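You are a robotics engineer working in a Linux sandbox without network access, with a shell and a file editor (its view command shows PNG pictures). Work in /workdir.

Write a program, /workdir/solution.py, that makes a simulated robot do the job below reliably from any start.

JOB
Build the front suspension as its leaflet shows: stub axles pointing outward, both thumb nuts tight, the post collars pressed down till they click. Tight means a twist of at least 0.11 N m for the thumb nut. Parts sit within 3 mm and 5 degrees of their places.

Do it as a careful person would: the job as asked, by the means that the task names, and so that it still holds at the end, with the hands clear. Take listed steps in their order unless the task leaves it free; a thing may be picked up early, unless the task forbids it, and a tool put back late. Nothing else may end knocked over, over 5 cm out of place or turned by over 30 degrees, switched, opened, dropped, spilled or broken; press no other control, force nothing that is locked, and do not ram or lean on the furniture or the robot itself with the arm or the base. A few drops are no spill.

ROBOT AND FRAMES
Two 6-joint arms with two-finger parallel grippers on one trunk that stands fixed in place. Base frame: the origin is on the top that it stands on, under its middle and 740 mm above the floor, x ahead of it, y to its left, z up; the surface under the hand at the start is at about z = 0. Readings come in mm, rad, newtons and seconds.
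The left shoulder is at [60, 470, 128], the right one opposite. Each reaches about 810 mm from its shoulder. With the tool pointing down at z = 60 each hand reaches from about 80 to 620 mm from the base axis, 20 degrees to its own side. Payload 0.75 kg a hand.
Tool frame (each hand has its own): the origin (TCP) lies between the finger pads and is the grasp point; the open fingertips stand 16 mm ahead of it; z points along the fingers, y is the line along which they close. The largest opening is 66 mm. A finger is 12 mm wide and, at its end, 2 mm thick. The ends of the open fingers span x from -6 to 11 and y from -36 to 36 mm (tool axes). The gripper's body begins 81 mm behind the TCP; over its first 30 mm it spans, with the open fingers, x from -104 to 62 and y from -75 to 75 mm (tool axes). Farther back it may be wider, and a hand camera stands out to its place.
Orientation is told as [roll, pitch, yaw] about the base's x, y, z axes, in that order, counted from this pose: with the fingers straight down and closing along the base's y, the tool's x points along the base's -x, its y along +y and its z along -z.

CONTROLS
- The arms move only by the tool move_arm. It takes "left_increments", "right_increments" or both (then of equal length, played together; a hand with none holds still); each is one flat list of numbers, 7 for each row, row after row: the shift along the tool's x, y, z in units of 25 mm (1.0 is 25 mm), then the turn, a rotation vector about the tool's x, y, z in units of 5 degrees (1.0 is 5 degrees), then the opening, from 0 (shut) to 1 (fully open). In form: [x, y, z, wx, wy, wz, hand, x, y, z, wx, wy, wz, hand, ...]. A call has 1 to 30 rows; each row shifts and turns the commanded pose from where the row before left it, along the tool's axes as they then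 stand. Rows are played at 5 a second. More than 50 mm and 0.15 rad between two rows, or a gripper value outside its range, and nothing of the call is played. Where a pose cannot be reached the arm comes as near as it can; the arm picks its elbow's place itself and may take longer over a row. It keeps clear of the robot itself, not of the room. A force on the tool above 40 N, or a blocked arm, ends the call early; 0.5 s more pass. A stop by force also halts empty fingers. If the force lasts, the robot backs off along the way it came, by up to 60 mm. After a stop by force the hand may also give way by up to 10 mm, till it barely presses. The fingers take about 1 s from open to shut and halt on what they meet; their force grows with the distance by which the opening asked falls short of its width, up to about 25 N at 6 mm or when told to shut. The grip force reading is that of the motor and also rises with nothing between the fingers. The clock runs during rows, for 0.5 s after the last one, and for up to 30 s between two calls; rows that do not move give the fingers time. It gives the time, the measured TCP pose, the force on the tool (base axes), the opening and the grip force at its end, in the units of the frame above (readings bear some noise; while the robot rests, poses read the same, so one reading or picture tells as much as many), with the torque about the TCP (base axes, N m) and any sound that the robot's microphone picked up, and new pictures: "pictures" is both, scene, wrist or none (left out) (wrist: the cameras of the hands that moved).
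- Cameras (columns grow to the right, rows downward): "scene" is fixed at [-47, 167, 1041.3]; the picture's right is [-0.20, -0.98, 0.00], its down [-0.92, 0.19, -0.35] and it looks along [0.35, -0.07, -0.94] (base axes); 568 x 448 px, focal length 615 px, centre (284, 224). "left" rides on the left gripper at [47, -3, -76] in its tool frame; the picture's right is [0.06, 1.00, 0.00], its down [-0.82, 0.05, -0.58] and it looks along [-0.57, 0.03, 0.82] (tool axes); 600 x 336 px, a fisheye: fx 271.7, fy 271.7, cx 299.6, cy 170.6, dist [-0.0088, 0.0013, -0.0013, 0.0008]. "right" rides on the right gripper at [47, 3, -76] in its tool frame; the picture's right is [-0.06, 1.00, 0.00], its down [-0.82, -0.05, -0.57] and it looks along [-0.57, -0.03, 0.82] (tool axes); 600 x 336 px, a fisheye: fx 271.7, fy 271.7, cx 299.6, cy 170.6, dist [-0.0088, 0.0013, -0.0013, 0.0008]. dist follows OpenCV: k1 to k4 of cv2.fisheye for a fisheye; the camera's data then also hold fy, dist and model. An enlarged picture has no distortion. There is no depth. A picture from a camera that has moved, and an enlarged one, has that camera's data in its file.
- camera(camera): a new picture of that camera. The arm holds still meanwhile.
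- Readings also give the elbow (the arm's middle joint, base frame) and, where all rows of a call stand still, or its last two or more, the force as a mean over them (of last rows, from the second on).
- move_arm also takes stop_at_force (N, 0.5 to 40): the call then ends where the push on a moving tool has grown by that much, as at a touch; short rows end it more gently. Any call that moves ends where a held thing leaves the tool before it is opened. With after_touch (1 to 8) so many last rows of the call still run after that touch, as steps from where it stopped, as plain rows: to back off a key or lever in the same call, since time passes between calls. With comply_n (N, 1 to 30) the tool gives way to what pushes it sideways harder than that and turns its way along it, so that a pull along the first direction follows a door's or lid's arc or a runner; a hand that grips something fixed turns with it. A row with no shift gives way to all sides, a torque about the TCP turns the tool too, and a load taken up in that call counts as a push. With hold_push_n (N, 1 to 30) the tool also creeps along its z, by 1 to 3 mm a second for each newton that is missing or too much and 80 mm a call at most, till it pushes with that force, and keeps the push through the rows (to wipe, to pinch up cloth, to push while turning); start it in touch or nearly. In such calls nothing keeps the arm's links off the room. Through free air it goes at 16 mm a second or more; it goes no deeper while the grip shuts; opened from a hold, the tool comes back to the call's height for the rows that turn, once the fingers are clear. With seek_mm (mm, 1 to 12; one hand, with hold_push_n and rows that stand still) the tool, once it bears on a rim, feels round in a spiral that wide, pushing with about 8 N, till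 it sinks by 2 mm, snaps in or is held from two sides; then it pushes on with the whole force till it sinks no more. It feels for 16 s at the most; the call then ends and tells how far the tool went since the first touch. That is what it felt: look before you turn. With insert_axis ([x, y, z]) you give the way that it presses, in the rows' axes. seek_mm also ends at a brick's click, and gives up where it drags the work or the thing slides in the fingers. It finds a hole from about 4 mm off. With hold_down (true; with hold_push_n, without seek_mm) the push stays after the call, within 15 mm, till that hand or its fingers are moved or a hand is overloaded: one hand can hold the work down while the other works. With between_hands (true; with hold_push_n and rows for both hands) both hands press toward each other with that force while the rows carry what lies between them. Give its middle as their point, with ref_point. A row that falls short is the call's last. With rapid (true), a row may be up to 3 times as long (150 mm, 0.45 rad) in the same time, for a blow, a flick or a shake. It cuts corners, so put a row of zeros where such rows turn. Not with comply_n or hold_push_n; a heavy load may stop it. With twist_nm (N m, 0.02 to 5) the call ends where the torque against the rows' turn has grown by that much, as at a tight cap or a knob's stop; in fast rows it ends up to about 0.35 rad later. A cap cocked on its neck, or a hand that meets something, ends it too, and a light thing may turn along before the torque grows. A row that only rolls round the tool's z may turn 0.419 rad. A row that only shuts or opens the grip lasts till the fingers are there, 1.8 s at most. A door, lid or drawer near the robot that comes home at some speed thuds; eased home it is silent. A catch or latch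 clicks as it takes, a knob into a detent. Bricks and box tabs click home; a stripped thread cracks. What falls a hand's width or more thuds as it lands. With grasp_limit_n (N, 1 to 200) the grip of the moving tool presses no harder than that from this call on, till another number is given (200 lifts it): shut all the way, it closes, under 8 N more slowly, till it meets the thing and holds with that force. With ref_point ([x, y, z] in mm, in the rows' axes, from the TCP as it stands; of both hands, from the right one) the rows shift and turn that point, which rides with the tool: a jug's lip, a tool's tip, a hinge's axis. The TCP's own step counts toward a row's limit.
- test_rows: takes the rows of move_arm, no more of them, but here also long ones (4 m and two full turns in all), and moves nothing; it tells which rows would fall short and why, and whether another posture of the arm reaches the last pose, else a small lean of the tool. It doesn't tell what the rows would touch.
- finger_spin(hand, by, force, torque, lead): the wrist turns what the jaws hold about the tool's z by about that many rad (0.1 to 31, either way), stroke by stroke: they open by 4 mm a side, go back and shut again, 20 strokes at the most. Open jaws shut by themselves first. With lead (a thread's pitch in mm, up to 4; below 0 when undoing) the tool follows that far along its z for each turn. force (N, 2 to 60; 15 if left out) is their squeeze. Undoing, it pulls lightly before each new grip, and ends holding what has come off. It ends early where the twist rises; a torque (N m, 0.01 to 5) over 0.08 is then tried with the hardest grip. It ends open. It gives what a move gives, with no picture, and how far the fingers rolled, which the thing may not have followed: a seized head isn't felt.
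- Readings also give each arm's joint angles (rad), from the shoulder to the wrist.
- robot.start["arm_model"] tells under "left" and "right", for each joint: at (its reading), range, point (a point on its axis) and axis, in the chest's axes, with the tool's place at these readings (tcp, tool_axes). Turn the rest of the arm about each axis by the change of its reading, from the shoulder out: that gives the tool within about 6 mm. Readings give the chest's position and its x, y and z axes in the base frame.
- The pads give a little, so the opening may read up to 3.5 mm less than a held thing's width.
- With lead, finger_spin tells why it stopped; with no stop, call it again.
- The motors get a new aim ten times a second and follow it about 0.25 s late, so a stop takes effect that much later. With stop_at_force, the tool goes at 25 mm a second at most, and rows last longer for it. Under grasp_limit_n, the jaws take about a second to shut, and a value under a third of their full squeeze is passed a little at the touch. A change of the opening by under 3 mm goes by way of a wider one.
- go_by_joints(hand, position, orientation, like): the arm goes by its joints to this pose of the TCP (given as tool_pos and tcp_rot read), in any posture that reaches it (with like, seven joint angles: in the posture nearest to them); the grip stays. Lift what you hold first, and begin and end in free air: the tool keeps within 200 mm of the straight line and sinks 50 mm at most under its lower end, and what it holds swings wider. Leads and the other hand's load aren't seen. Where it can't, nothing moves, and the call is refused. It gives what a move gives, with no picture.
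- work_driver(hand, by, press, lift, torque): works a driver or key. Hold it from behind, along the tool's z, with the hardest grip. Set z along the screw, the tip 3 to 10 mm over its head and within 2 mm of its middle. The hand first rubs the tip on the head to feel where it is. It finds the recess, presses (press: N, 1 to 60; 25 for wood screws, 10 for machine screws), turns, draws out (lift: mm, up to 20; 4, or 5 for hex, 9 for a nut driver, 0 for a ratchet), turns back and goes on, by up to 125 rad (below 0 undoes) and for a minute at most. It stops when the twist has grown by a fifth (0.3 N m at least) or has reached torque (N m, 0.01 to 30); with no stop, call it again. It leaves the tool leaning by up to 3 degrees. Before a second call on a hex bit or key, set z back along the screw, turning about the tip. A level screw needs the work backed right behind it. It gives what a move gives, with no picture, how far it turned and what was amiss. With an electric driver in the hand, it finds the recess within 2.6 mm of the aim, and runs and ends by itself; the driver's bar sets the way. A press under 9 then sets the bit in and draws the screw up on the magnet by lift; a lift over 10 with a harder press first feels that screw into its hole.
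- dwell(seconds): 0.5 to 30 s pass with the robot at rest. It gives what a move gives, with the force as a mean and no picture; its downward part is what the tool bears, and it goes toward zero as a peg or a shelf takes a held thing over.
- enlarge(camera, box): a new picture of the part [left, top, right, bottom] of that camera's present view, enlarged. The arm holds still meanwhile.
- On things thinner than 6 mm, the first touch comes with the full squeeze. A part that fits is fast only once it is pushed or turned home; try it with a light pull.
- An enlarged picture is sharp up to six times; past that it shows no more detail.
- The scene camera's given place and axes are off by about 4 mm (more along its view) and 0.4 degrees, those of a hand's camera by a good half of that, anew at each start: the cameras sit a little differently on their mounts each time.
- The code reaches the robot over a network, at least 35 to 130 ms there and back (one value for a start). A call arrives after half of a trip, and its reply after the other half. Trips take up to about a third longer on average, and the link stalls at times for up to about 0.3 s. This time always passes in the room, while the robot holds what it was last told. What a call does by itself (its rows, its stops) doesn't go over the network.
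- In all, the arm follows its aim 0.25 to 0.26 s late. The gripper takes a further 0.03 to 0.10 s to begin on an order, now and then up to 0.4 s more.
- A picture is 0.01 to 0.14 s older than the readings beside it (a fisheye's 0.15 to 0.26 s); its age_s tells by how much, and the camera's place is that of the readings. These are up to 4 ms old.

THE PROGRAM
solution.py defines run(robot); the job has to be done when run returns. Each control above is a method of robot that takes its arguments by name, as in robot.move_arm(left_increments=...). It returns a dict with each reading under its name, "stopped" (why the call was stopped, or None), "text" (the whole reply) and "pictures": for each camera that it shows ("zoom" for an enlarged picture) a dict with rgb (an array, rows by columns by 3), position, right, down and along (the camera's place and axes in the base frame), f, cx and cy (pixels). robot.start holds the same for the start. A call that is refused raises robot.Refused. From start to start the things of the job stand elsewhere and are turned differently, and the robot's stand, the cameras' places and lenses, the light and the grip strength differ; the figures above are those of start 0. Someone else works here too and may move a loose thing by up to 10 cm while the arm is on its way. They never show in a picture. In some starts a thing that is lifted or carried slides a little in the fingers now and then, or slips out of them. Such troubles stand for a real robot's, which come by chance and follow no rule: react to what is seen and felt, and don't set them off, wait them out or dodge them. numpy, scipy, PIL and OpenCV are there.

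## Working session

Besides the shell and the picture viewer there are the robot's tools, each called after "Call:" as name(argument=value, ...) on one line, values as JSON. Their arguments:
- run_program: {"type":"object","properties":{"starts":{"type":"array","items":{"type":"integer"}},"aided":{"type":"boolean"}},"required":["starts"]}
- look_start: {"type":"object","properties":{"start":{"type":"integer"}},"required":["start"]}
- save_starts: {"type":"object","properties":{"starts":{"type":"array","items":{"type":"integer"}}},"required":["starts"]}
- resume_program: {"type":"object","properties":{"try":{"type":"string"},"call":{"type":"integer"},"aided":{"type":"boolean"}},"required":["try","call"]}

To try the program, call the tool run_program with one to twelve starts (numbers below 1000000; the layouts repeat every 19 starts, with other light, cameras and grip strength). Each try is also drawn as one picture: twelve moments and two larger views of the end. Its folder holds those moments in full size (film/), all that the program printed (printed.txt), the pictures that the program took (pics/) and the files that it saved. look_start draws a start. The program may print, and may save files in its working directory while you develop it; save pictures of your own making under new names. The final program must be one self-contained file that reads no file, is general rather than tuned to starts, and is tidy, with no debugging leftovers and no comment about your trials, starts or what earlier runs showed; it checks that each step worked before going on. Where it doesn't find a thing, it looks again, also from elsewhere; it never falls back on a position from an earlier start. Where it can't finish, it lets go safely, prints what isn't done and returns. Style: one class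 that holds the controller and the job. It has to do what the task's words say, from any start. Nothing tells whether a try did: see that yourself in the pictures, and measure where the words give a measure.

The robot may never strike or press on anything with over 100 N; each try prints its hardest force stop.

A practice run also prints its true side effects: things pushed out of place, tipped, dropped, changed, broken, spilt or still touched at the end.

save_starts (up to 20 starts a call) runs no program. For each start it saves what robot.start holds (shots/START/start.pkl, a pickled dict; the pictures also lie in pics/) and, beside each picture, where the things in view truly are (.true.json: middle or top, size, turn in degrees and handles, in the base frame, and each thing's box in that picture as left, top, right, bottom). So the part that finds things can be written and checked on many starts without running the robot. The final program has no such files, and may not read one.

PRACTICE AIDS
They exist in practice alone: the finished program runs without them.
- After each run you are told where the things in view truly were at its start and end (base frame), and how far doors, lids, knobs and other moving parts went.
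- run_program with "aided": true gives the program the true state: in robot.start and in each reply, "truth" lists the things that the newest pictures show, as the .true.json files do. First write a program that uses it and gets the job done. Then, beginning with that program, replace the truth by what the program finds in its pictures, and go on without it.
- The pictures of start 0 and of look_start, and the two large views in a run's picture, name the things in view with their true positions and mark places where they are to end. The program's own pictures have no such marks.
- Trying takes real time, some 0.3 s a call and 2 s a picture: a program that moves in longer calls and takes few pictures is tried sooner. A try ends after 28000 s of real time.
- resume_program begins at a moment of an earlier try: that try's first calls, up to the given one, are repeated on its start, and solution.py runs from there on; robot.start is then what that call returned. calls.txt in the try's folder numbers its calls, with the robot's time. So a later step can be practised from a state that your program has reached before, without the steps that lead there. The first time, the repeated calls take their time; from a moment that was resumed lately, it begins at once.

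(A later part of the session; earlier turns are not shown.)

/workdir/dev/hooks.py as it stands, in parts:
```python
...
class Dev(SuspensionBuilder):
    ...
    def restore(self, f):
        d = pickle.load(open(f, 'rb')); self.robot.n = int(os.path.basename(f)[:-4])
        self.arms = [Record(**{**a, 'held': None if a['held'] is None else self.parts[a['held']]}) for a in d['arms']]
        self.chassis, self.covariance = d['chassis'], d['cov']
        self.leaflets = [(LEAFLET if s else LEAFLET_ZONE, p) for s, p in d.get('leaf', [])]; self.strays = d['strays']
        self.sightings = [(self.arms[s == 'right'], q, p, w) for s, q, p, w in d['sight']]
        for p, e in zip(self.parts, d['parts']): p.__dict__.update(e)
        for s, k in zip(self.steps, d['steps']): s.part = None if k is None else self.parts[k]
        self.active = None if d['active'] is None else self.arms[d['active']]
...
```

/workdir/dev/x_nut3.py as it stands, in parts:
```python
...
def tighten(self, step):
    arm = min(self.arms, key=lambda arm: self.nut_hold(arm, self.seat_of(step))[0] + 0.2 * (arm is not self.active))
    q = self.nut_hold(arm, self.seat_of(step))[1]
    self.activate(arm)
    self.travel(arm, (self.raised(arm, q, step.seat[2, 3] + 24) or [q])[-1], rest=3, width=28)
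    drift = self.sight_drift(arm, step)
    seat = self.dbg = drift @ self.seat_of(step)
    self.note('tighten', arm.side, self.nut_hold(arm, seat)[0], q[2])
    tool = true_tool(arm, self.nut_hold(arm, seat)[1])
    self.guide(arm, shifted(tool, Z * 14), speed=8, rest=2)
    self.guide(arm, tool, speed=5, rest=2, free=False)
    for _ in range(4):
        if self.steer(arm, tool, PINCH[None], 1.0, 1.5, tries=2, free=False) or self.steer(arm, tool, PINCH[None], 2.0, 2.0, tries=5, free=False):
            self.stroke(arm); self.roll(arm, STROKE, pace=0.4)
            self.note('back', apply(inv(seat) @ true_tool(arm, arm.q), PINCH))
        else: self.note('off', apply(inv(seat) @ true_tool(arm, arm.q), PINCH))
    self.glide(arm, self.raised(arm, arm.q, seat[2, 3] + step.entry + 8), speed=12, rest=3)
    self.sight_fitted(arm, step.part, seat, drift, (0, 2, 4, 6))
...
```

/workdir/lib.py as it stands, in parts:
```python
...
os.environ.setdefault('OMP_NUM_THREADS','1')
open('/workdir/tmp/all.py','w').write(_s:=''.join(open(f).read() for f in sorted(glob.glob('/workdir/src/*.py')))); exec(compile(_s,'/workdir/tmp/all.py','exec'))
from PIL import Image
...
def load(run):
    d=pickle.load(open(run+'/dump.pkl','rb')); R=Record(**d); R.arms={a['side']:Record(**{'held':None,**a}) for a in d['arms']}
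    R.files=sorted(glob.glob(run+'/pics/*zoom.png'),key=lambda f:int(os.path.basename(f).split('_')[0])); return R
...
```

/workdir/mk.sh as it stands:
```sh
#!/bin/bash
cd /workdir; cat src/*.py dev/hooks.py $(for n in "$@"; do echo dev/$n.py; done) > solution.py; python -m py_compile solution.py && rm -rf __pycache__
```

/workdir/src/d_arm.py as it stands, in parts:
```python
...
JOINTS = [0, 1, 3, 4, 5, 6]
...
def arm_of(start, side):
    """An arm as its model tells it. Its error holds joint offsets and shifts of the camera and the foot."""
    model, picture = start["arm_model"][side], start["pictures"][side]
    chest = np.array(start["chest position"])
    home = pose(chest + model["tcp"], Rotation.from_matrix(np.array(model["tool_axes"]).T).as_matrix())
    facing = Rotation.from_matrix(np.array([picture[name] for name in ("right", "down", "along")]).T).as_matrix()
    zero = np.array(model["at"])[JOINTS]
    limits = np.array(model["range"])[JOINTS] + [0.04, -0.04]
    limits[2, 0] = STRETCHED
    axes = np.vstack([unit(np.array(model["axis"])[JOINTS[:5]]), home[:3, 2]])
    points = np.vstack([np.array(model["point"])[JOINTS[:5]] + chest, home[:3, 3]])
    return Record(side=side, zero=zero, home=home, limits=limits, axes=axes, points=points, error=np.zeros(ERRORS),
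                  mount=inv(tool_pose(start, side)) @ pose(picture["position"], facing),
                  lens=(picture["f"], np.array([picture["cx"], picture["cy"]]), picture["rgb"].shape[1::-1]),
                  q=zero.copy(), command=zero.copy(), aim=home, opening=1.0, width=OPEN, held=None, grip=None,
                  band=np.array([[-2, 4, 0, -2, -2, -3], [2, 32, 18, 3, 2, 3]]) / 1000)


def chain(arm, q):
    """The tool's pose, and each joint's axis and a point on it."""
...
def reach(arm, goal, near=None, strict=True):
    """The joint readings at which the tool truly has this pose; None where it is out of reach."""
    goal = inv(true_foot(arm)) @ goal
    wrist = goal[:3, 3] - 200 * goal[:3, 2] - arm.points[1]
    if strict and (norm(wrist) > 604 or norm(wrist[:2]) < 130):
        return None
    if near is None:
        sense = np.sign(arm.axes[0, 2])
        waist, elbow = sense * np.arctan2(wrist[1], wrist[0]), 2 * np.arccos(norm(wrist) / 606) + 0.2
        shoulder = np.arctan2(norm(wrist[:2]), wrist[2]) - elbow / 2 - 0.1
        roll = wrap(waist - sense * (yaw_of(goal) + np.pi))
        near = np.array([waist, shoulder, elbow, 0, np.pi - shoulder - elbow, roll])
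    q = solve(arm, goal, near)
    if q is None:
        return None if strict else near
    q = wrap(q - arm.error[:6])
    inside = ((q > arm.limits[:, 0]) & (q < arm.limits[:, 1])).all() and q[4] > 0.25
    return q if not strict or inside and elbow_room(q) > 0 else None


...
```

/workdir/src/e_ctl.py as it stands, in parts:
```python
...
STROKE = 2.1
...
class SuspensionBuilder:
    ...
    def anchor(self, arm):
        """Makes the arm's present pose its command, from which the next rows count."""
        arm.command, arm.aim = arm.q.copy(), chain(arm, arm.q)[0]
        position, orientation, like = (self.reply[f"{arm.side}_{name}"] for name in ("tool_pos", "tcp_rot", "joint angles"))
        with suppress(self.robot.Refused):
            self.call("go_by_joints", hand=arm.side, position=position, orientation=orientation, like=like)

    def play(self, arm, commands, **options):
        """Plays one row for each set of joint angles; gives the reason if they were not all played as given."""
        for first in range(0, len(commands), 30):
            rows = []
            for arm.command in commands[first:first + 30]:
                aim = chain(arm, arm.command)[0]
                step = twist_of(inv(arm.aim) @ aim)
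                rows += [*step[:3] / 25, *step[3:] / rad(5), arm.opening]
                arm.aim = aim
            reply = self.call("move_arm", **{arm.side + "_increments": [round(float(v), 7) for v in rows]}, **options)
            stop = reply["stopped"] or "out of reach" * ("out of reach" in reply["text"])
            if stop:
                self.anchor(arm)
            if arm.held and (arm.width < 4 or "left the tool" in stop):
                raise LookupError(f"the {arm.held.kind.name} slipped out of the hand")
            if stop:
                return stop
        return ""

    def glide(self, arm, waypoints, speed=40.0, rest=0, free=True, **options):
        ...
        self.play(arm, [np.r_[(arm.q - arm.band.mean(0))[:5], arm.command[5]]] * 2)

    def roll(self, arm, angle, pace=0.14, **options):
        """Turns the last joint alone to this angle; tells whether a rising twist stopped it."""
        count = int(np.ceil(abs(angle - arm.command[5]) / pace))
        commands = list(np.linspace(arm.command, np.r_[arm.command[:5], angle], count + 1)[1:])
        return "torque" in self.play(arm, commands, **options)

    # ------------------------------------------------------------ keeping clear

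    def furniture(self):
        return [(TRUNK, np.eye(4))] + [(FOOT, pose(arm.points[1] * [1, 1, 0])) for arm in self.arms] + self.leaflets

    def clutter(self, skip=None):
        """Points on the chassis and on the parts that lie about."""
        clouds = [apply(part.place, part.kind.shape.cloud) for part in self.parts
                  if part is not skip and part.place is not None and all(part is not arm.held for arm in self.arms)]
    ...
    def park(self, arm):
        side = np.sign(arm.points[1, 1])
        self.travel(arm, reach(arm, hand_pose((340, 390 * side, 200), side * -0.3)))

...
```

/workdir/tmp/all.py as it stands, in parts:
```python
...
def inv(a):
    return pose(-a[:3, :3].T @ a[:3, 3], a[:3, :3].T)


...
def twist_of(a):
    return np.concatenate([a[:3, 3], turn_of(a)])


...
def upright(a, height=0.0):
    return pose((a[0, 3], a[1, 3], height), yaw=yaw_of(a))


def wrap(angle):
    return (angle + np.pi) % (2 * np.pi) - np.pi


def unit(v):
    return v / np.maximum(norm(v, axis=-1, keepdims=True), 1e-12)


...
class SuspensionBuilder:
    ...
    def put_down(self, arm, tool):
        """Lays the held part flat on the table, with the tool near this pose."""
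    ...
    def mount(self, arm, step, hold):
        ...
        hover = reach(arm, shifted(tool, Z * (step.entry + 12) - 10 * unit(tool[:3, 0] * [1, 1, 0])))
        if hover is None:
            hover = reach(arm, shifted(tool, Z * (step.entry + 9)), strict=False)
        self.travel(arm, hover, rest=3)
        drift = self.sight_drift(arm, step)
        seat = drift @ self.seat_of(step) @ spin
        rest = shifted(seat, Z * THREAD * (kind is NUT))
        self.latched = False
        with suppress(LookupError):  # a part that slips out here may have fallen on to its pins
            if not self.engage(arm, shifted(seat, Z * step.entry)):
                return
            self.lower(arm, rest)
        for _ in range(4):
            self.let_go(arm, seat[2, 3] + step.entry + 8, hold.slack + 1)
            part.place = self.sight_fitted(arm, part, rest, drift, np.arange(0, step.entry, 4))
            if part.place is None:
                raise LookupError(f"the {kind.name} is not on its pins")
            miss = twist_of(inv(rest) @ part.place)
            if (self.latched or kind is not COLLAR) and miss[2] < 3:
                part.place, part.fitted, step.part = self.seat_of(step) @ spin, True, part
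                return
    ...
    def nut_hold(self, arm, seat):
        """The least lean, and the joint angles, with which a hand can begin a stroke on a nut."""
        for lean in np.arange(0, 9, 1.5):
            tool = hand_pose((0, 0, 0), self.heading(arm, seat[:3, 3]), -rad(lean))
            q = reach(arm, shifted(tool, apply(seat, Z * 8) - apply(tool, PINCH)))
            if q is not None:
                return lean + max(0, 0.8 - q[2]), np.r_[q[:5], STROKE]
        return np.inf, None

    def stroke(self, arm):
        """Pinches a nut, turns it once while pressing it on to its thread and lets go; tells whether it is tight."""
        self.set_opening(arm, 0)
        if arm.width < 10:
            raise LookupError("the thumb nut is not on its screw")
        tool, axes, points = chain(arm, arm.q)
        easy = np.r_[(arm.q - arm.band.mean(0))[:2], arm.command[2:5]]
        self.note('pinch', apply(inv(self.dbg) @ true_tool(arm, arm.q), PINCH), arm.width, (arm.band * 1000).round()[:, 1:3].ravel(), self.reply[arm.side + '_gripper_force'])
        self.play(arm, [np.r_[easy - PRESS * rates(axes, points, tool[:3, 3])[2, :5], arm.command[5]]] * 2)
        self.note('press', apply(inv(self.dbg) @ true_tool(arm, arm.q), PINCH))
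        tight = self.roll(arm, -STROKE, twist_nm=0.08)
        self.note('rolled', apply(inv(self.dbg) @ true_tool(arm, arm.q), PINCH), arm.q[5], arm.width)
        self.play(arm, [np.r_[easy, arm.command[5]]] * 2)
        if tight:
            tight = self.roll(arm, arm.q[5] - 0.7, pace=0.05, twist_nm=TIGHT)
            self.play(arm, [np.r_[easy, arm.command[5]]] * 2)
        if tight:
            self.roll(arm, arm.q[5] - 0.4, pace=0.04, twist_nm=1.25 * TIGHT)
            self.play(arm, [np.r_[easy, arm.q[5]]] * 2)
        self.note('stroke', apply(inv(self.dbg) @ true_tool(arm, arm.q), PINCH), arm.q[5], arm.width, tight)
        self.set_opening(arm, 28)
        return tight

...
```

```bash
cd /workdir; python - <<'E'
import pickle, numpy as np
s=pickle.load(open('/workdir/shots/0/start.pkl','rb'))
for side in ('left','right'):
    m=s['arm_model'][side]; print(side, np.round(m['axis'],2).tolist(), m['tool_axes'][2])
E
grep -E "tighten|check thumb|LOST" runs/026_start58/log.txt | cut -c1-120; grep -E "stroke" runs/026_start58/log.txt | tail -22 | cut -c1-100; cat runs/026_start58/printed.txt | cut -c1-300
```

```text
left [[0.0, 0.0, -1.0], [0.79, 0.62, 0.0], [0.0, 0.0, 0.0], [0.79, 0.62, 0.0], [-0.6, 0.77, -0.19], [0.79, 0.62, -0.0], [0.01, -0.01, 1.0]] [-0.0069, 0.009, -0.9999]
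right [[0.0, 0.0, 1.0], [-0.78, 0.63, 0.0], [0.0, 0.0, 0.0], [-0.78, 0.63, 0.0], [0.61, 0.76, 0.22], [-0.78, 0.63, -0.0], [-0.01, -0.01, -1.0]] [-0.0073, -0.0116, -0.9999]
 888 108 c507 v101 check thumb nut 0.38 143.79 [-0.18 -0.17  0.75 -0.4   0.73  0.13] [0.38 0.38] 0.13
 898 108 c511 v102 tighten left 0.00
1110 110 c603 v103 check thumb nut 0.40 142.50 [ 0.26  0.28  0.74  0.92 -0.55 -0.05] [0.4 0.4] 0.40
1160 113 c636 v108 check thumb nut 0.36 144.37 [ 0.18 -0.19  0.42 -0.35  0.43  0.34] [0.36 0.36] 0.15
1164 113 c639 v109 tighten right 0.09
1298 114 c718 v109 LOST LookupError('the thumb nut is not on its screw') [385.85 -15.96 104.27]
1418 147 c780 v122 check thumb nut 0.19 147.48 [-0.39  0.07 -2.75 -0.28 -0.01 -0.49] [0.11 0.19] 0.07
1428 148 c784 v123 tighten right 0.09
1760 150 c929 v124 check thumb nut 0.34 114.54 [-0.45  0.1  -1.69 -0.01 -0.52 -0.17] [0.13 0.34] 0.18
1763 150 c932 v125 tighten right 0.10
2012 152 c1047 v126 check thumb nut 0.37 110.93 [-0.09 -0.15 -1.12  0.2  -0.19  0.06] [0.36 0.37] 0.21
2016 152 c1050 v127 tighten right 0.09
2284 154 c1173 v128 check thumb nut 0.34 110.68 [-0.32 -0.3  -0.76  0.01  0.13  0.48] [0.34 0.34] 0.22
1748 150 c923 v123 stroke 15 [ 0.41 -0.22  7.21] -2.09 14.60 False
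1789 150 c947 v125 stroke 2 [ 0.19 -0.2  10.67] -2.08 14.60 False
1814 151 c958 v125 stroke 4 [ 0.37 -0.5   9.99] -2.09 14.60 False
1835 151 c967 v125 stroke 5 [-0.32 -0.49  7.39] -2.09 14.60 False
1854 151 c974 v125 stroke 6 [-0.13 -0.51 10.3 ] -2.09 14.60 False
1877 151 c984 v125 stroke 7 [-0.22 -0.46  7.99] -2.09 14.60 False
1897 151 c991 v125 stroke 8 [ 0.54 -0.39  8.97] -2.09 14.60 False
1921 151 c1002 v125 stroke 9 [-0.54 -0.53 10.18] -2.09 14.60 False
1945 151 c1013 v125 stroke 10 [ 0.12 -0.45 10.67] -2.10 14.60 False
1964 151 c1020 v125 stroke 11 [-0.49 -0.85 11.68] -2.10 14.60 False
2001 151 c1041 v125 stroke 15 [ 0.26 -0.76 11.29] -2.09 14.60 False
2034 152 c1060 v127 stroke 1 [-0.14 -0.48  8.38] -2.10 14.60 False
2056 152 c1070 v127 stroke 2 [-0.44 -0.74  5.69] -2.09 14.60 False
2086 152 c1084 v127 stroke 4 [-0.33 -0.35  8.18] -2.10 14.60 False
2110 152 c1095 v127 stroke 5 [ 0.61 -0.12  9.17] -2.10 14.60 False
2131 153 c1104 v127 stroke 6 [ 0.27 -0.44  9.1 ] -2.10 14.60 False
2155 153 c1116 v127 stroke 8 [ 0.09 -0.58  8.16] -2.10 14.60 False
2178 153 c1125 v127 stroke 9 [ 0.12 -0.1  12.36] -2.10 14.60 False
2201 153 c1135 v127 stroke 10 [-0.3  -0.71  8.36] -2.10 14.60 False
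2224 153 c1146 v127 stroke 12 [-0.18 -0.64  8.85] -2.10 14.60 False
2249 153 c1157 v127 stroke 13 [ 1.31 -0.79  8.68] -2.11 14.60 False
2272 153 c1167 v127 stroke 15 [ 0.39 -0.72 13.08] -2.10 14.60 False
Not done: a thumb nut may not be tight
wall 3565 cpu 165
```

```bash
cd /workdir; export OMP_NUM_THREADS=1; cat > ed.py <<'E'
def sub(f,old,new):
    f='/workdir/src/'+f+'.py' if '/' not in f else f
    s=open(f).read(); assert s.count(old)>=1,(f,old); open(f,'w').write(s.replace(old,new))
def between(f,a,b,new):
    f='/workdir/src/'+f+'.py'
    s=open(f).read(); i=s.index(a); j=s.index(b,i) if b else len(s); open(f,'w').write(s[:i]+new+s[j:])
E
python - <<'E'
from ed import *
sub('d_arm','''    axes = np.vstack([unit(np.array(model["axis"])[JOINTS[:5]]), home[:3, 2]])''','''    sense = np.sign(home[:3, 2] @ model["axis"][-1])
    axes = np.vstack([unit(np.array(model["axis"])[JOINTS[:5]]), sense * home[:3, 2]])''')
sub('d_arm','Record(side=side, zero=zero,','Record(side=side, sense=sense, zero=zero,')
sub('d_arm','''        sense = np.sign(arm.axes[0, 2])
        waist, elbow = sense * np''','''        waist, elbow = arm.sense * np''')
sub('d_arm','wrap(waist - sense * (yaw','wrap(waist - arm.sense * (yaw')
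between('e_ctl','    def roll(self','    # ------------------------------------------------------------ keeping clear','''    def roll(self, arm, angle, pace, **options):
        """Turns the last joint alone to this angle, clockwise from behind; tells whether a rising twist stopped it."""
        goal = np.r_[arm.command[:5], arm.sense * angle]
        count = int(np.ceil(abs(goal[5] - arm.command[5]) / pace))
        return "torque" in self.play(arm, list(np.linspace(arm.command, goal, count + 1)[1:]), **options)

''')
sub('h_job','np.r_[q[:5], STROKE]','np.r_[q[:5], -arm.sense * STROKE]')
sub('h_job','self.roll(arm, -STROKE, twist_nm=0.08)','self.roll(arm, STROKE, 0.14, twist_nm=0.08)')
sub('h_job','self.roll(arm, arm.q[5] - 0.7, pace=0.05,','self.roll(arm, arm.sense * arm.q[5] + 0.7, 0.05,')
sub('h_job','self.roll(arm, arm.q[5] - 0.4, pace=0.04,','self.roll(arm, arm.sense * arm.q[5] + 0.4, 0.04,')
sub('h_job','self.roll(arm, STROKE, pace=0.4)','self.roll(arm, -STROKE, 0.4)')
sub('/workdir/dev/x_nut3.py','self.roll(arm, STROKE, pace=0.4)','self.roll(arm, -STROKE, 0.4)')
sub('h_job','''            with suppress(LookupError):
                if arm.held:
                    self.put_down(arm, upright(arm.held.place) @ inv(arm.grip))
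            arm.held = None
            self.park(arm)''','''            self.anchor(arm)
            with suppress(LookupError, self.robot.Refused):
                if arm.held:
                    self.put_down(arm, upright(arm.held.place) @ inv(arm.grip))
            arm.held = None
            with suppress(self.robot.Refused):
                self.park(arm)''')
sub('/workdir/dev/hooks.py',"self.arms = [Record(**{**a, ","self.arms = [Record(**{'sense': np.sign(a['axes'][0, 2]), **a, ")
sub('/workdir/lib.py',"Record(**{'held':None,**a})","Record(**{'held':None,'sense':np.sign(a['axes'][0,2]),**a})")
E
python - <<'E'
from lib import *
s=pickle.load(open('/workdir/shots/0/start.pkl','rb'))
for side in ('left','right'):
    a=arm_of(s,side); q=a.zero.copy(); t0=chain(a,q)[0]; q[5]+=a.sense*0.4; print(side,a.sense,a.axes[0], twist_of(inv(t0)@chain(a,q)[0]).round(9).tolist())
E
./mk.sh x_build
```

```text
left -1.0 [ 0.  0. -1.] [0.0, -0.0, 0.0, -0.0, -0.0, 0.4]
right 1.0 [0. 0. 1.] [0.0, 0.0, 0.0, -0.0, 0.0, 0.4]
```

Call:
run_program(starts=[59,60,62,63,65,66,67,70,72,73,74,75])

```text
start 59: the program ran to its end; ended at 955 s after 553 calls; force stops 0; side effects: none; picture: runs/029_start59/film.png
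truly, at the start (base frame, mm): riser block middle [266.0, 117.0, 4.0], turned 97.0 degrees; lower wishbone middle [355.0, 218.0, 23.0], turned 158.0 degrees; left steering block middle [166.0, 111.0, 9.0], turned 115.0 degrees; kingpin spring middle [236.0, 205.0, 6.0], turned 102.0 degrees; upper wishbone middle [316.0, 359.0, 4.0], turned 63.0 degrees; riser block middle [164.0, -37.0, 4.0], turned -20.0 degrees; lower wishbone middle [136.0, -125.0, 23.0], turned 99.0 degrees; right steering block middle [419.0, -73.0, 9.0], turned 110.0 degrees; kingpin spring middle [265.0, 16.0, 6.0], turned -48.0 degrees; upper wishbone middle [343.0, -164.0, 4.0], turned -94.0 degrees; cross brace middle [454.0, -209.0, 4.0], turned 86.0 degrees; foam bumper middle [441.0, 272.0, 11.0], turned -82.0 degrees; bumper plate middle [306.0, -37.0, 4.0], turned 12.0 degrees; thumb nut middle [211.0, 260.0, 6.0], turned -87.0 degrees; post collar middle [222.0, 44.0, 5.0], turned -105.0 degrees; thumb nut middle [182.0, 41.0, 6.0], turned -27.0 degrees
truly, at the end (base frame, mm): riser block middle [367.0, 134.0, 27.0], turned 90.0 degrees; lower wishbone middle [367.0, 163.0, 53.0], turned 90.0 degrees; left steering block middle [380.0, 200.0, 46.0], turned -90.0 degrees; kingpin spring middle [368.0, 192.0, 58.0], turned -27.0 degrees; upper wishbone middle [367.0, 163.0, 69.0], turned 90.0 degrees; riser block middle [367.0, 86.0, 27.0], turned 90.0 degrees; lower wishbone middle [367.0, 57.0, 53.0], turned -90.0 degrees; right steering block middle [379.0, 20.0, 46.0], turned -90.0 degrees; kingpin spring middle [367.0, 27.0, 58.0], turned -178.0 degrees; upper wishbone middle [127.0, -1.0, 4.0], turned -90.0 degrees; cross brace middle [454.0, -209.0, 4.0], turned 86.0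 degrees; foam bumper middle [441.0, 272.0, 11.0], turned -82.0 degrees; bumper plate middle [306.0, -37.0, 4.0], turned 12.0 degrees; thumb nut middle [211.0, 260.0, 6.0], turned -87.0 degrees; post collar middle [222.0, 44.0, 5.0], turned -105.0 degrees; thumb nut middle [182.0, 41.0, 6.0], turned -27.0 degrees
Not done: the upper wishbone could not be brought to its seat; a upper wishbone is not fitted; a cross brace is not fitted; a thumb nut is not fitted; a thumb nut is not fitted; a foam bumper is not fitted; a bumper plate is not fitted; a post collar is not fitted; a post collar is not fitted
wall 1180 cpu 124

start 60: the program ran to its end; ended at 1457 s after 840 calls; force stops 0; side effects: none; picture: runs/029_start60/film.png
truly, at the start (base frame, mm): riser block middle [71.0, 107.0, 4.0], turned -134.0 degrees; lower wishbone middle [190.0, 304.0, 23.0], turned 120.0 degrees; left steering block middle [211.0, 170.0, 9.0], turned 136.0 degrees; kingpin spring middle [157.0, -76.0, 6.0], turned 51.0 degrees; upper wishbone middle [309.0, 198.0, 4.0], turned 107.0 degrees; riser block middle [84.0, -50.0, 4.0], turned 19.0 degrees; lower wishbone middle [75.0, -149.0, 23.0], turned 34.0 degrees; right steering block middle [260.0, -275.0, 9.0], turned -74.0 degrees; kingpin spring middle [390.0, 121.0, 6.0], turned -22.0 degrees; upper wishbone middle [348.0, -251.0, 4.0], turned -69.0 degrees; cross brace middle [387.0, -87.0, 4.0], turned 75.0 degrees; foam bumper middle [490.0, 351.0, 11.0], turned 145.0 degrees; bumper plate middle [273.0, -105.0, 4.0], turned -35.0 degrees; thumb nut middle [213.0, 25.0, 6.0], turned 5.0 degrees; post collar middle [207.0, -91.0, 5.0], turned -90.0 degrees; thumb nut middle [190.0, -156.0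, 6.0], turned -121.0 degrees
truly, at the end (base frame, mm): riser block middle [317.0, -14.0, 27.0], turned 90.0 degrees; lower wishbone middle [317.0, 63.0, 53.0], turned 90.0 degrees; left steering block middle [328.0, 100.0, 47.0], turned -90.0 degrees; kingpin spring middle [317.0, -72.0, 59.0], turned 113.0 degrees; upper wishbone middle [317.0, 63.0, 70.0], turned 91.0 degrees; riser block middle [317.0, 34.0, 27.0], turned 90.0 degrees; lower wishbone middle [317.0, -43.0, 53.0], turned -90.0 degrees; right steering block middle [329.0, -80.0, 47.0], turned -90.0 degrees; kingpin spring middle [316.0, 92.0, 59.0], turned -36.0 degrees; upper wishbone middle [317.0, -43.0, 70.0], turned -90.0 degrees; cross brace middle [333.0, 10.0, 78.0], turned 90.0 degrees; foam bumper middle [252.0, 11.0, 34.0], turned -90.0 degrees; bumper plate middle [255.0, 10.0, 49.0], turned -90.0 degrees; thumb nut middle [333.0, 34.0, 87.0], turned -29.0 degrees; post collar middle [255.0, -20.0, 58.0], turned -9.0 degrees; thumb nut middle [333.0, -14.0, 87.0], turned -158.0 degrees
The front suspension is built.
wall 1921 cpu 98

start 62: the program ran to its end; ended at 1464 s after 871 calls; force stops 0; side effects: none; picture: runs/029_start62/film.png
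truly, at the start (base frame, mm): riser block middle [373.0, 160.0, 4.0], turned 20.0 degrees; lower wishbone middle [169.0, 284.0, 23.0], turned -168.0 degrees; left steering block middle [107.0, 128.0, 9.0], turned 49.0 degrees; kingpin spring middle [389.0, -68.0, 6.0], turned 109.0 degrees; upper wishbone middle [354.0, 262.0, 4.0], turned 58.0 degrees; riser block middle [211.0, -251.0, 4.0], turned 171.0 degrees; lower wishbone middle [264.0, 109.0, 23.0], turned -139.0 degrees; right steering block middle [335.0, -175.0, 9.0], turned -171.0 degrees; kingpin spring middle [175.0, 148.0, 6.0], turned 177.0 degrees; upper wishbone middle [327.0, -272.0, 4.0], turned -59.0 degrees; cross brace middle [457.0, -231.0, 4.0], turned 170.0 degrees; foam bumper middle [316.0, 392.0, 11.0], turned -161.0 degrees; bumper plate middle [462.0, -334.0, 4.0], turned -149.0 degrees; thumb nut middle [61.0, 68.0, 6.0], turned -23.0 degrees; post collar middle [177.0, -76.0, 5.0], turned -58.0 degrees; thumb nut middle [233.0, -131.0, 6.0], turned -178.0 degrees
truly, at the end (base frame, mm): riser block middle [317.0, 34.0, 27.0], turned 90.0 degrees; lower wishbone middle [317.0, -43.0, 53.0], turned -90.0 degrees; left steering block middle [328.0, 100.0, 47.0], turned -89.0 degrees; kingpin spring middle [318.0, -71.0, 59.0], turned 81.0 degrees; upper wishbone middle [317.0, 63.0, 70.0], turned 90.0 degrees; riser block middle [317.0, -14.0, 27.0], turned 90.0 degrees; lower wishbone middle [317.0, 63.0, 53.0], turned 90.0 degrees; right steering block middle [329.0, -80.0, 47.0], turned -90.0 degrees; kingpin spring middle [316.0, 92.0, 59.0], turned 47.0 degrees; upper wishbone middle [317.0, -42.0, 70.0], turned -90.0 degrees; cross brace middle [333.0, 10.0, 78.0],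 turned -90.0 degrees; foam bumper middle [252.0, 10.0, 34.0], turned -90.0 degrees; bumper plate middle [255.0, 10.0, 49.0], turned -90.0 degrees; thumb nut middle [333.0, -14.0, 87.0], turned 82.0 degrees; post collar middle [255.0, -20.0, 58.0], turned -148.0 degrees; thumb nut middle [333.0, 34.0, 87.0], turned 175.0 degrees
The front suspension is built.
wall 1973 cpu 93

start 63: the program ran to its end; ended at 1575 s after 937 calls; force stops 0; side effects: none; picture: runs/029_start63/film.png
truly, at the start (base frame, mm): riser block middle [263.0, -8.0, 4.0], turned -23.0 degrees; lower wishbone middle [380.0, 169.0, 23.0], turned 118.0 degrees; left steering block middle [273.0, 381.0, 9.0], turned -45.0 degrees; kingpin spring middle [160.0, 206.0, 6.0], turned -21.0 degrees; upper wishbone middle [263.0, 208.0, 4.0], turned 108.0 degrees; riser block middle [443.0, -50.0, 4.0], turned -129.0 degrees; lower wishbone middle [62.0, -111.0, 23.0], turned -133.0 degrees; right steering block middle [325.0, 84.0, 9.0], turned -52.0 degrees; kingpin spring middle [455.0, 0.0, 6.0], turned -17.0 degrees; upper wishbone middle [320.0, -302.0, 4.0], turned -83.0 degrees; cross brace middle [164.0, -174.0, 4.0], turned 171.0 degrees; foam bumper middle [457.0, 281.0, 11.0], turned -17.0 degrees; bumper plate middle [368.0, -135.0, 4.0], turned 168.0 degrees; thumb nut middle [152.0, 58.0, 6.0], turned 94.0 degrees; post collar middle [194.0, 87.0, 5.0], turned -62.0 degrees; thumb nut middle [338.0, -196.0, 6.0], turned 164.0 degrees
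truly, at the end (base frame, mm): riser block middle [367.0, 34.0, 27.0], turned 90.0 degrees; lower wishbone middle [367.0, 63.0, 53.0], turned 90.0 degrees; left steering block middle [379.0, 100.0, 47.0], turned -90.0 degrees; kingpin spring middle [367.0, -72.0, 59.0], turned 31.0 degrees; upper wishbone middle [367.0, 63.0, 70.0], turned 90.0 degrees; riser block middle [367.0, -14.0, 27.0], turned 90.0 degrees; lower wishbone middle [367.0, -42.0, 53.0], turned -90.0 degrees; right steering block middle [379.0, -80.0, 47.0], turned -90.0 degrees; kingpin spring middle [366.0, 92.0, 59.0], turned -87.0 degrees; upper wishbone middle [367.0, -42.0, 70.0], turned -90.0 degrees; cross brace middle [383.0, 10.0, 78.0], turned -90.0 degrees; foam bumper middle [302.0, 11.0, 34.0], turned -90.0 degrees; bumper plate middle [305.0, 11.0, 49.0], turned -90.0 degrees; thumb nut middle [383.0, 34.0, 87.0], turned 170.0 degrees; post collar middle [305.0, -20.0, 58.0], turned -151.0 degrees; thumb nut middle [383.0, -14.0, 87.0], turned -145.0 degrees
The front suspension is built.
wall 2092 cpu 122

start 65: the program ran to its end; ended at 1923 s after 1189 calls; force stops 0; side effects: none; picture: runs/029_start65/film.png
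truly, at the start (base frame, mm): riser block middle [233.0, 173.0, 4.0], turned 5.0 degrees; lower wishbone middle [-29.0, 125.0, 23.0], turned -174.0 degrees; left steering block middle [291.0, 119.0, 9.0], turned -26.0 degrees; kingpin spring middle [184.0, 187.0, 6.0], turned -129.0 degrees; upper wishbone middle [209.0, 279.0, 4.0], turned 70.0 degrees; riser block middle [17.0, -240.0, 4.0], turned -171.0 degrees; lower wishbone middle [147.0, -310.0, 23.0], turned -123.0 degrees; right steering block middle [183.0, -190.0, 9.0], turned -175.0 degrees; kingpin spring middle [162.0, -89.0, 6.0], turned -179.0 degrees; upper wishbone middle [324.0, -184.0, 4.0], turned -100.0 degrees; cross brace middle [257.0, -88.0, 4.0], turned -171.0 degrees; foam bumper middle [326.0, 386.0, 11.0], turned -79.0 degrees; bumper plate middle [452.0, -247.0, 4.0], turned -14.0 degrees; thumb nut middle [64.0, 65.0, 6.0], turned -2.0 degrees; post collar middle [179.0, 104.0, 5.0], turned -120.0 degrees; thumb nut middle [245.0, -276.0, 6.0], turned 156.0 degrees
truly, at the end (base frame, mm): riser block middle [267.0, 34.0, 27.0], turned 90.0 degrees; lower wishbone middle [266.0, 63.0, 53.0], turned 90.0 degrees; left steering block middle [278.0, 100.0, 47.0], turned -88.0 degrees; kingpin spring middle [267.0, 92.0, 59.0], turned 109.0 degrees; upper wishbone middle [267.0, -42.0, 70.0], turned -90.0 degrees; riser block middle [267.0, -14.0, 27.0], turned 90.0 degrees; lower wishbone middle [267.0, -43.0, 53.0], turned -90.0 degrees; right steering block middle [279.0, -80.0, 47.0], turned -90.0 degrees; kingpin spring middle [267.0, -72.0, 59.0], turned -127.0 degrees; upper wishbone middle [267.0, 63.0, 70.0], turned 90.0 degrees; cross brace middle [283.0, 10.0, 78.0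], turned -90.0 degrees; foam bumper middle [202.0, 10.0, 34.0], turned -90.0 degrees; bumper plate middle [205.0, 10.0, 49.0], turned 90.0 degrees; thumb nut middle [283.0, 34.0, 87.0], turned -147.0 degrees; post collar middle [205.0, 40.0, 58.0], turned 131.0 degrees; thumb nut middle [283.0, -14.0, 87.0], turned 116.0 degrees
The front suspension is built.
wall 2958 cpu 130

start 66: the program ran to its end; ended at 1352 s after 804 calls; force stops 0; side effects: none; picture: runs/029_start66/film.png
truly, at the start (base frame, mm): riser block middle [315.0, 142.0, 4.0], turned -100.0 degrees; lower wishbone middle [218.0, 169.0, 23.0], turned 180.0 degrees; left steering block middle [119.0, 176.0, 9.0], turned -98.0 degrees; kingpin spring middle [238.0, -72.0, 6.0], turned 32.0 degrees; upper wishbone middle [398.0, 217.0, 4.0], turned 90.0 degrees; riser block middle [386.0, -129.0, 4.0], turned -14.0 degrees; lower wishbone middle [136.0, -242.0, 23.0], turned -42.0 degrees; right steering block middle [397.0, 91.0, 9.0], turned -67.0 degrees; kingpin spring middle [189.0, -159.0, 6.0], turned 101.0 degrees; upper wishbone middle [254.0, -261.0, 4.0], turned -107.0 degrees; cross brace middle [241.0, -365.0, 4.0], turned -12.0 degrees; foam bumper middle [510.0, 341.0, 11.0], turned -100.0 degrees; bumper plate middle [385.0, -220.0, 4.0], turned -146.0 degrees; thumb nut middle [103.0, -26.0, 6.0], turned -150.0 degrees; post collar middle [182.0, 10.0, 5.0], turned 162.0 degrees; thumb nut middle [149.0, -159.0, 6.0], turned 68.0 degrees
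truly, at the end (base frame, mm): riser block middle [317.0, 34.0, 27.0], turned -90.0 degrees; lower wishbone middle [317.0, 63.0, 53.0], turned 90.0 degrees; left steering block middle [329.0, 100.0, 47.0], turned -90.0 degrees; kingpin spring middle [317.0, 92.0, 59.0], turned -97.0 degrees; upper wishbone middle [317.0, 63.0, 70.0], turned 90.0 degrees; riser block middle [317.0, -14.0, 27.0], turned -90.0 degrees; lower wishbone middle [317.0, -43.0, 53.0], turned -90.0 degrees; right steering block middle [329.0, -80.0, 47.0], turned -90.0 degrees; kingpin spring middle [316.0, -72.0, 59.0], turned 150.0 degrees; upper wishbone middle [317.0, -43.0, 70.0], turned -90.0 degrees; cross brace middle [333.0, 10.0, 78.0], turned 90.0 degrees; foam bumper middle [252.0, 10.0, 34.0], turned -90.0 degrees; bumper plate middle [255.0, 10.0, 49.0], turned 90.0 degrees; thumb nut middle [333.0, 34.0, 87.0], turned -166.0 degrees; post collar middle [255.0, 40.0, 58.0], turned 69.0 degrees; thumb nut middle [333.0, -14.0, 87.0], turned 29.0 degrees
The front suspension is built.
wall 1763 cpu 80

start 67: the program ran to its end; ended at 1498 s after 906 calls; force stops 0; side effects: none; picture: runs/029_start67/film.png
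truly, at the start (base frame, mm): riser block middle [401.0, 275.0, 4.0], turned -95.0 degrees; lower wishbone middle [208.0, 337.0, 23.0], turned 118.0 degrees; left steering block middle [239.0, 91.0, 9.0], turned 26.0 degrees; kingpin spring middle [170.0, 246.0, 6.0], turned -69.0 degrees; upper wishbone middle [275.0, 224.0, 4.0], turned 82.0 degrees; riser block middle [442.0, 110.0, 4.0], turned 94.0 degrees; lower wishbone middle [386.0, -121.0, 23.0], turned -38.0 degrees; right steering block middle [522.0, -309.0, 9.0], turned 140.0 degrees; kingpin spring middle [272.0, 157.0, 6.0], turned -18.0 degrees; upper wishbone middle [360.0, -300.0, 4.0], turned -98.0 degrees; cross brace middle [396.0, -210.0, 4.0], turned -68.0 degrees; foam bumper middle [429.0, 383.0, 11.0], turned -117.0 degrees; bumper plate middle [244.0, -255.0, 4.0], turned 177.0 degrees; thumb nut middle [331.0, 178.0, 6.0], turned 119.0 degrees; post collar middle [253.0, -14.0, 5.0], turned -90.0 degrees; thumb nut middle [238.0, -108.0, 6.0], turned -148.0 degrees
truly, at the end (base frame, mm): riser block middle [367.0, -14.0, 27.0], turned -90.0 degrees; lower wishbone middle [367.0, -43.0, 53.0], turned -90.0 degrees; left steering block middle [379.0, 100.0, 47.0], turned -90.0 degrees; kingpin spring middle [367.0, -72.0, 59.0], turned -111.0 degrees; upper wishbone middle [367.0, 63.0, 70.0], turned 90.0 degrees; riser block middle [367.0, 34.0, 27.0], turned -90.0 degrees; lower wishbone middle [367.0, 63.0, 53.0], turned 90.0 degrees; right steering block middle [379.0, -80.0, 47.0], turned -90.0 degrees; kingpin spring middle [368.0, 91.0, 59.0], turned -151.0 degrees; upper wishbone middle [367.0, -43.0, 70.0], turned -90.0 degrees; cross brace middle [383.0, 10.0, 78.0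], turned -90.0 degrees; foam bumper middle [302.0, 10.0, 34.0], turned -90.0 degrees; bumper plate middle [305.0, 10.0, 49.0], turned -90.0 degrees; thumb nut middle [383.0, 34.0, 87.0], turned 90.0 degrees; post collar middle [305.0, 40.0, 58.0], turned 179.0 degrees; thumb nut middle [383.0, -14.0, 87.0], turned -164.0 degrees
The front suspension is built.
wall 2040 cpu 94

start 70: the program ran to its end; ended at 1826 s after 951 calls; force stops 0; side effects: none; picture: runs/029_start70/film.png
truly, at the start (base frame, mm): riser block middle [273.0, 318.0, 4.0], turned 12.0 degrees; lower wishbone middle [326.0, -152.0, 23.0], turned -18.0 degrees; left steering block middle [429.0, 349.0, 9.0], turned -105.0 degrees; kingpin spring middle [519.0, 239.0, 6.0], turned -179.0 degrees; upper wishbone middle [390.0, 206.0, 4.0], turned 73.0 degrees; riser block middle [446.0, -73.0, 4.0], turned 177.0 degrees; lower wishbone middle [233.0, -228.0, 23.0], turned -89.0 degrees; right steering block middle [415.0, -168.0, 9.0], turned -166.0 degrees; kingpin spring middle [371.0, -89.0, 6.0], turned 20.0 degrees; upper wishbone middle [298.0, -260.0, 4.0], turned -93.0 degrees; cross brace middle [222.0, -350.0, 4.0], turned 93.0 degrees; foam bumper middle [87.0, 274.0, 11.0], turned 74.0 degrees; bumper plate middle [412.0, -302.0, 4.0], turned -148.0 degrees; thumb nut middle [291.0, 258.0, 6.0], turned 22.0 degrees; post collar middle [216.0, 96.0, 5.0], turned 29.0 degrees; thumb nut middle [175.0, -20.0, 6.0], turned 95.0 degrees
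truly, at the end (base frame, mm): riser block middle [367.0, -14.0, 27.0], turned -90.0 degrees; lower wishbone middle [367.0, 63.0, 53.0], turned 90.0 degrees; left steering block middle [379.0, 100.0, 46.0], turned -89.0 degrees; kingpin spring middle [366.0, 92.0, 58.0], turned -45.0 degrees; upper wishbone middle [367.0, 63.0, 69.0], turned 90.0 degrees; riser block middle [367.0, 34.0, 27.0], turned 89.0 degrees; lower wishbone middle [367.0, -43.0, 53.0], turned -90.0 degrees; right steering block middle [379.0, -80.0, 46.0], turned -88.0 degrees; kingpin spring middle [367.0, -72.0, 58.0], turned 49.0 degrees; upper wishbone middle [369.0, -103.0, 31.0], turned -87.0 degrees; cross brace middle [222.0, -350.0, 4.0], turned 93.0 degrees; foam bumper middle [87.0, 274.0, 11.0], turned 74.0 degrees; bumper plate middle [412.0, -302.0, 4.0], turned -148.0 degrees; thumb nut middle [291.0, 258.0, 6.0], turned 22.0 degrees; post collar middle [216.0, 96.0, 5.0], turned 29.0 degrees; thumb nut middle [175.0, -20.0, 6.0], turned 95.0 degrees
Not done: no upper wishbone was found within reach; a upper wishbone is not fitted; a cross brace is not fitted; a thumb nut is not fitted; a thumb nut is not fitted; a foam bumper is not fitted; a bumper plate is not fitted; a post collar is not fitted; a post collar is not fitted
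wall 2132 cpu 351

start 72: the program ran to its end; ended at 1895 s after 1187 calls; force stops 0; side effects: none; picture: runs/029_start72/film.png
truly, at the start (base frame, mm): riser block middle [340.0, 381.0, 4.0], turned 157.0 degrees; lower wishbone middle [132.0, 115.0, 23.0], turned 82.0 degrees; left steering block middle [348.0, 164.0, 9.0], turned -59.0 degrees; kingpin spring middle [465.0, 95.0, 6.0], turned 78.0 degrees; upper wishbone middle [228.0, 170.0, 4.0], turned 116.0 degrees; riser block middle [260.0, 1.0, 4.0], turned -10.0 degrees; lower wishbone middle [467.0, -262.0, 23.0], turned -35.0 degrees; right steering block middle [436.0, -91.0, 9.0], turned -57.0 degrees; kingpin spring middle [283.0, 96.0, 6.0], turned -22.0 degrees; upper wishbone middle [253.0, -288.0, 4.0], turned -114.0 degrees; cross brace middle [246.0, -177.0, 4.0], turned -54.0 degrees; foam bumper middle [493.0, 319.0, 11.0], turned 135.0 degrees; bumper plate middle [102.0, -88.0, 4.0], turned -50.0 degrees; thumb nut middle [211.0, 103.0, 6.0], turned -95.0 degrees; post collar middle [246.0, -54.0, 5.0], turned -96.0 degrees; thumb nut middle [194.0, -99.0, 6.0], turned -116.0 degrees
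truly, at the end (base frame, mm): riser block middle [367.0, -14.0, 27.0], turned 90.0 degrees; lower wishbone middle [367.0, 63.0, 53.0], turned 90.0 degrees; left steering block middle [379.0, 100.0, 47.0], turned -90.0 degrees; kingpin spring middle [367.0, -72.0, 59.0], turned -99.0 degrees; upper wishbone middle [367.0, 63.0, 70.0], turned 90.0 degrees; riser block middle [367.0, 34.0, 27.0], turned 90.0 degrees; lower wishbone middle [367.0, -43.0, 53.0], turned -90.0 degrees; right steering block middle [379.0, -80.0, 47.0], turned -90.0 degrees; kingpin spring middle [367.0, 92.0, 59.0], turned -153.0 degrees; upper wishbone middle [367.0, -42.0, 70.0], turned -90.0 degrees; cross brace middle [383.0, 10.0, 78.0], turned -90.0 degrees; foam bumper middle [302.0, 10.0, 34.0], turned -90.0 degrees; bumper plate middle [305.0, 10.0, 49.0], turned -90.0 degrees; thumb nut middle [383.0, 34.0, 87.0], turned -106.0 degrees; post collar middle [305.0, 40.0, 58.0], turned 170.0 degrees; thumb nut middle [383.0, -14.0, 87.0], turned -142.0 degrees
The front suspension is built.
wall 2944 cpu 102

start 73: the program ran to its end; ended at 1885 s after 1144 calls; force stops 0; side effects: none; picture: runs/029_start73/film.png
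truly, at the start (base frame, mm): riser block middle [206.0, 287.0, 4.0], turned -76.0 degrees; lower wishbone middle [1.0, 191.0, 23.0], turned -138.0 degrees; left steering block middle [230.0, 382.0, 9.0], turned -46.0 degrees; kingpin spring middle [357.0, 27.0, 6.0], turned 178.0 degrees; upper wishbone middle [118.0, 224.0, 4.0], turned 56.0 degrees; riser block middle [197.0, -184.0, 4.0], turned 3.0 degrees; lower wishbone middle [111.0, -167.0, 23.0], turned 139.0 degrees; right steering block middle [422.0, -262.0, 9.0], turned 113.0 degrees; kingpin spring middle [301.0, -81.0, 6.0], turned -81.0 degrees; upper wishbone middle [257.0, -282.0, 4.0], turned -80.0 degrees; cross brace middle [299.0, -157.0, 4.0], turned 109.0 degrees; foam bumper middle [256.0, 193.0, 11.0], turned -95.0 degrees; bumper plate middle [362.0, -135.0, 4.0], turned 104.0 degrees; thumb nut middle [67.0, 31.0, 6.0], turned -64.0 degrees; post collar middle [165.0, 95.0, 5.0], turned -70.0 degrees; thumb nut middle [99.0, -76.0, 6.0], turned -41.0 degrees
truly, at the end (base frame, mm): riser block middle [267.0, -14.0, 27.0], turned -90.0 degrees; lower wishbone middle [267.0, -43.0, 53.0], turned -90.0 degrees; left steering block middle [279.0, 100.0, 47.0], turned -90.0 degrees; kingpin spring middle [267.0, 92.0, 59.0], turned 171.0 degrees; upper wishbone middle [267.0, 63.0, 70.0], turned 90.0 degrees; riser block middle [267.0, 34.0, 27.0], turned -90.0 degrees; lower wishbone middle [267.0, 63.0, 53.0], turned 90.0 degrees; right steering block middle [279.0, -80.0, 47.0], turned -91.0 degrees; kingpin spring middle [267.0, -72.0, 59.0], turned -68.0 degrees; upper wishbone middle [267.0, -43.0, 70.0], turned -90.0 degrees; cross brace middle [283.0, 10.0, 78.0], turned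 90.0 degrees; foam bumper middle [202.0, 10.0, 34.0], turned -90.0 degrees; bumper plate middle [205.0, 10.0, 49.0], turned 90.0 degrees; thumb nut middle [283.0, -14.0, 87.0], turned 74.0 degrees; post collar middle [205.0, 40.0, 58.0], turned -160.0 degrees; thumb nut middle [283.0, 34.0, 87.0], turned -95.0 degrees
The front suspension is built.
wall 2987 cpu 107

start 74: the program ran to its end; ended at 1499 s after 876 calls; force stops 0; side effects: none; picture: runs/029_start74/film.png
truly, at the start (base frame, mm): riser block middle [292.0, -101.0, 4.0], turned -30.0 degrees; lower wishbone middle [302.0, 179.0, 23.0], turned 18.0 degrees; left steering block middle [161.0, 298.0, 9.0], turned 106.0 degrees; kingpin spring middle [255.0, 102.0, 6.0], turned 5.0 degrees; upper wishbone middle [378.0, 321.0, 4.0], turned 100.0 degrees; riser block middle [142.0, -146.0, 4.0], turned 89.0 degrees; lower wishbone middle [174.0, -289.0, 23.0], turned -175.0 degrees; right steering block middle [396.0, -131.0, 9.0], turned -83.0 degrees; kingpin spring middle [548.0, -241.0, 6.0], turned -148.0 degrees; upper wishbone middle [387.0, -246.0, 4.0], turned -114.0 degrees; cross brace middle [264.0, -182.0, 4.0], turned 162.0 degrees; foam bumper middle [475.0, 401.0, 11.0], turned -60.0 degrees; bumper plate middle [475.0, -343.0, 4.0], turned 43.0 degrees; thumb nut middle [151.0, 34.0, 6.0], turned 158.0 degrees; post collar middle [187.0, 92.0, 5.0], turned -68.0 degrees; thumb nut middle [342.0, -131.0, 6.0], turned -61.0 degrees
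truly, at the end (base frame, mm): riser block middle [367.0, 34.0, 27.0], turned 90.0 degrees; lower wishbone middle [367.0, 63.0, 53.0], turned 90.0 degrees; left steering block middle [378.0, 101.0, 47.0], turned -88.0 degrees; kingpin spring middle [366.0, 92.0, 59.0], turned -126.0 degrees; upper wishbone middle [367.0, -43.0, 70.0], turned -90.0 degrees; riser block middle [367.0, -14.0, 27.0], turned 90.0 degrees; lower wishbone middle [367.0, -43.0, 53.0], turned -90.0 degrees; right steering block middle [378.0, -80.0, 47.0], turned -90.0 degrees; kingpin spring middle [366.0, -73.0, 59.0], turned 172.0 degrees; upper wishbone middle [367.0, 63.0, 70.0], turned 90.0 degrees; cross brace middle [383.0, 10.0, 78.0], turned -90.0 degrees; foam bumper middle [302.0, 10.0, 34.0], turned -90.0 degrees; bumper plate middle [305.0, 10.0, 49.0], turned 90.0 degrees; thumb nut middle [383.0, -14.0, 87.0], turned 169.0 degrees; post collar middle [305.0, 40.0, 58.0], turned -156.0 degrees; thumb nut middle [383.0, 34.0, 87.0], turned -34.0 degrees
The front suspension is built.
wall 1955 cpu 94

start 75: the program ran to its end; ended at 1575 s after 908 calls; force stops 0; side effects: none; picture: runs/029_start75/film.png
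truly, at the start (base frame, mm): riser block middle [149.0, 304.0, 4.0], turned 66.0 degrees; lower wishbone middle [4.0, 314.0, 23.0], turned 177.0 degrees; left steering block middle [317.0, 369.0, 9.0], turned 132.0 degrees; kingpin spring middle [304.0, 208.0, 6.0], turned 109.0 degrees; upper wishbone middle [199.0, 232.0, 4.0], turned 99.0 degrees; riser block middle [354.0, -142.0, 4.0], turned -158.0 degrees; lower wishbone middle [146.0, -264.0, 23.0], turned 21.0 degrees; right steering block middle [225.0, 130.0, 9.0], turned -119.0 degrees; kingpin spring middle [158.0, -80.0, 6.0], turned -37.0 degrees; upper wishbone middle [293.0, -128.0, 4.0], turned -102.0 degrees; cross brace middle [51.0, -155.0, 4.0], turned -157.0 degrees; foam bumper middle [426.0, 329.0, 11.0], turned -101.0 degrees; bumper plate middle [361.0, -17.0, 4.0], turned 89.0 degrees; thumb nut middle [144.0, 211.0, 6.0], turned 86.0 degrees; post collar middle [93.0, 60.0, 5.0], turned 169.0 degrees; thumb nut middle [164.0, -146.0, 6.0], turned -138.0 degrees
truly, at the end (base frame, mm): riser block middle [267.0, -14.0, 27.0], turned 90.0 degrees; lower wishbone middle [267.0, -43.0, 53.0], turned -90.0 degrees; left steering block middle [279.0, 100.0, 47.0], turned -89.0 degrees; kingpin spring middle [266.0, 91.0, 59.0], turned -67.0 degrees; upper wishbone middle [267.0, -43.0, 70.0], turned -90.0 degrees; riser block middle [267.0, 34.0, 27.0], turned 90.0 degrees; lower wishbone middle [267.0, 63.0, 53.0], turned 90.0 degrees; right steering block middle [278.0, -80.0, 47.0], turned -90.0 degrees; kingpin spring middle [267.0, -72.0, 59.0], turned 12.0 degrees; upper wishbone middle [267.0, 63.0, 70.0], turned 90.0 degrees; cross brace middle [283.0, 10.0, 78.0], turned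 -90.0 degrees; foam bumper middle [202.0, 10.0, 34.0], turned -90.0 degrees; bumper plate middle [205.0, 10.0, 49.0], turned 90.0 degrees; thumb nut middle [283.0, -14.0, 87.0], turned 44.0 degrees; post collar middle [205.0, 40.0, 58.0], turned 78.0 degrees; thumb nut middle [283.0, 34.0, 87.0], turned -127.0 degrees
The front suspension is built.
wall 2181 cpu 114
```

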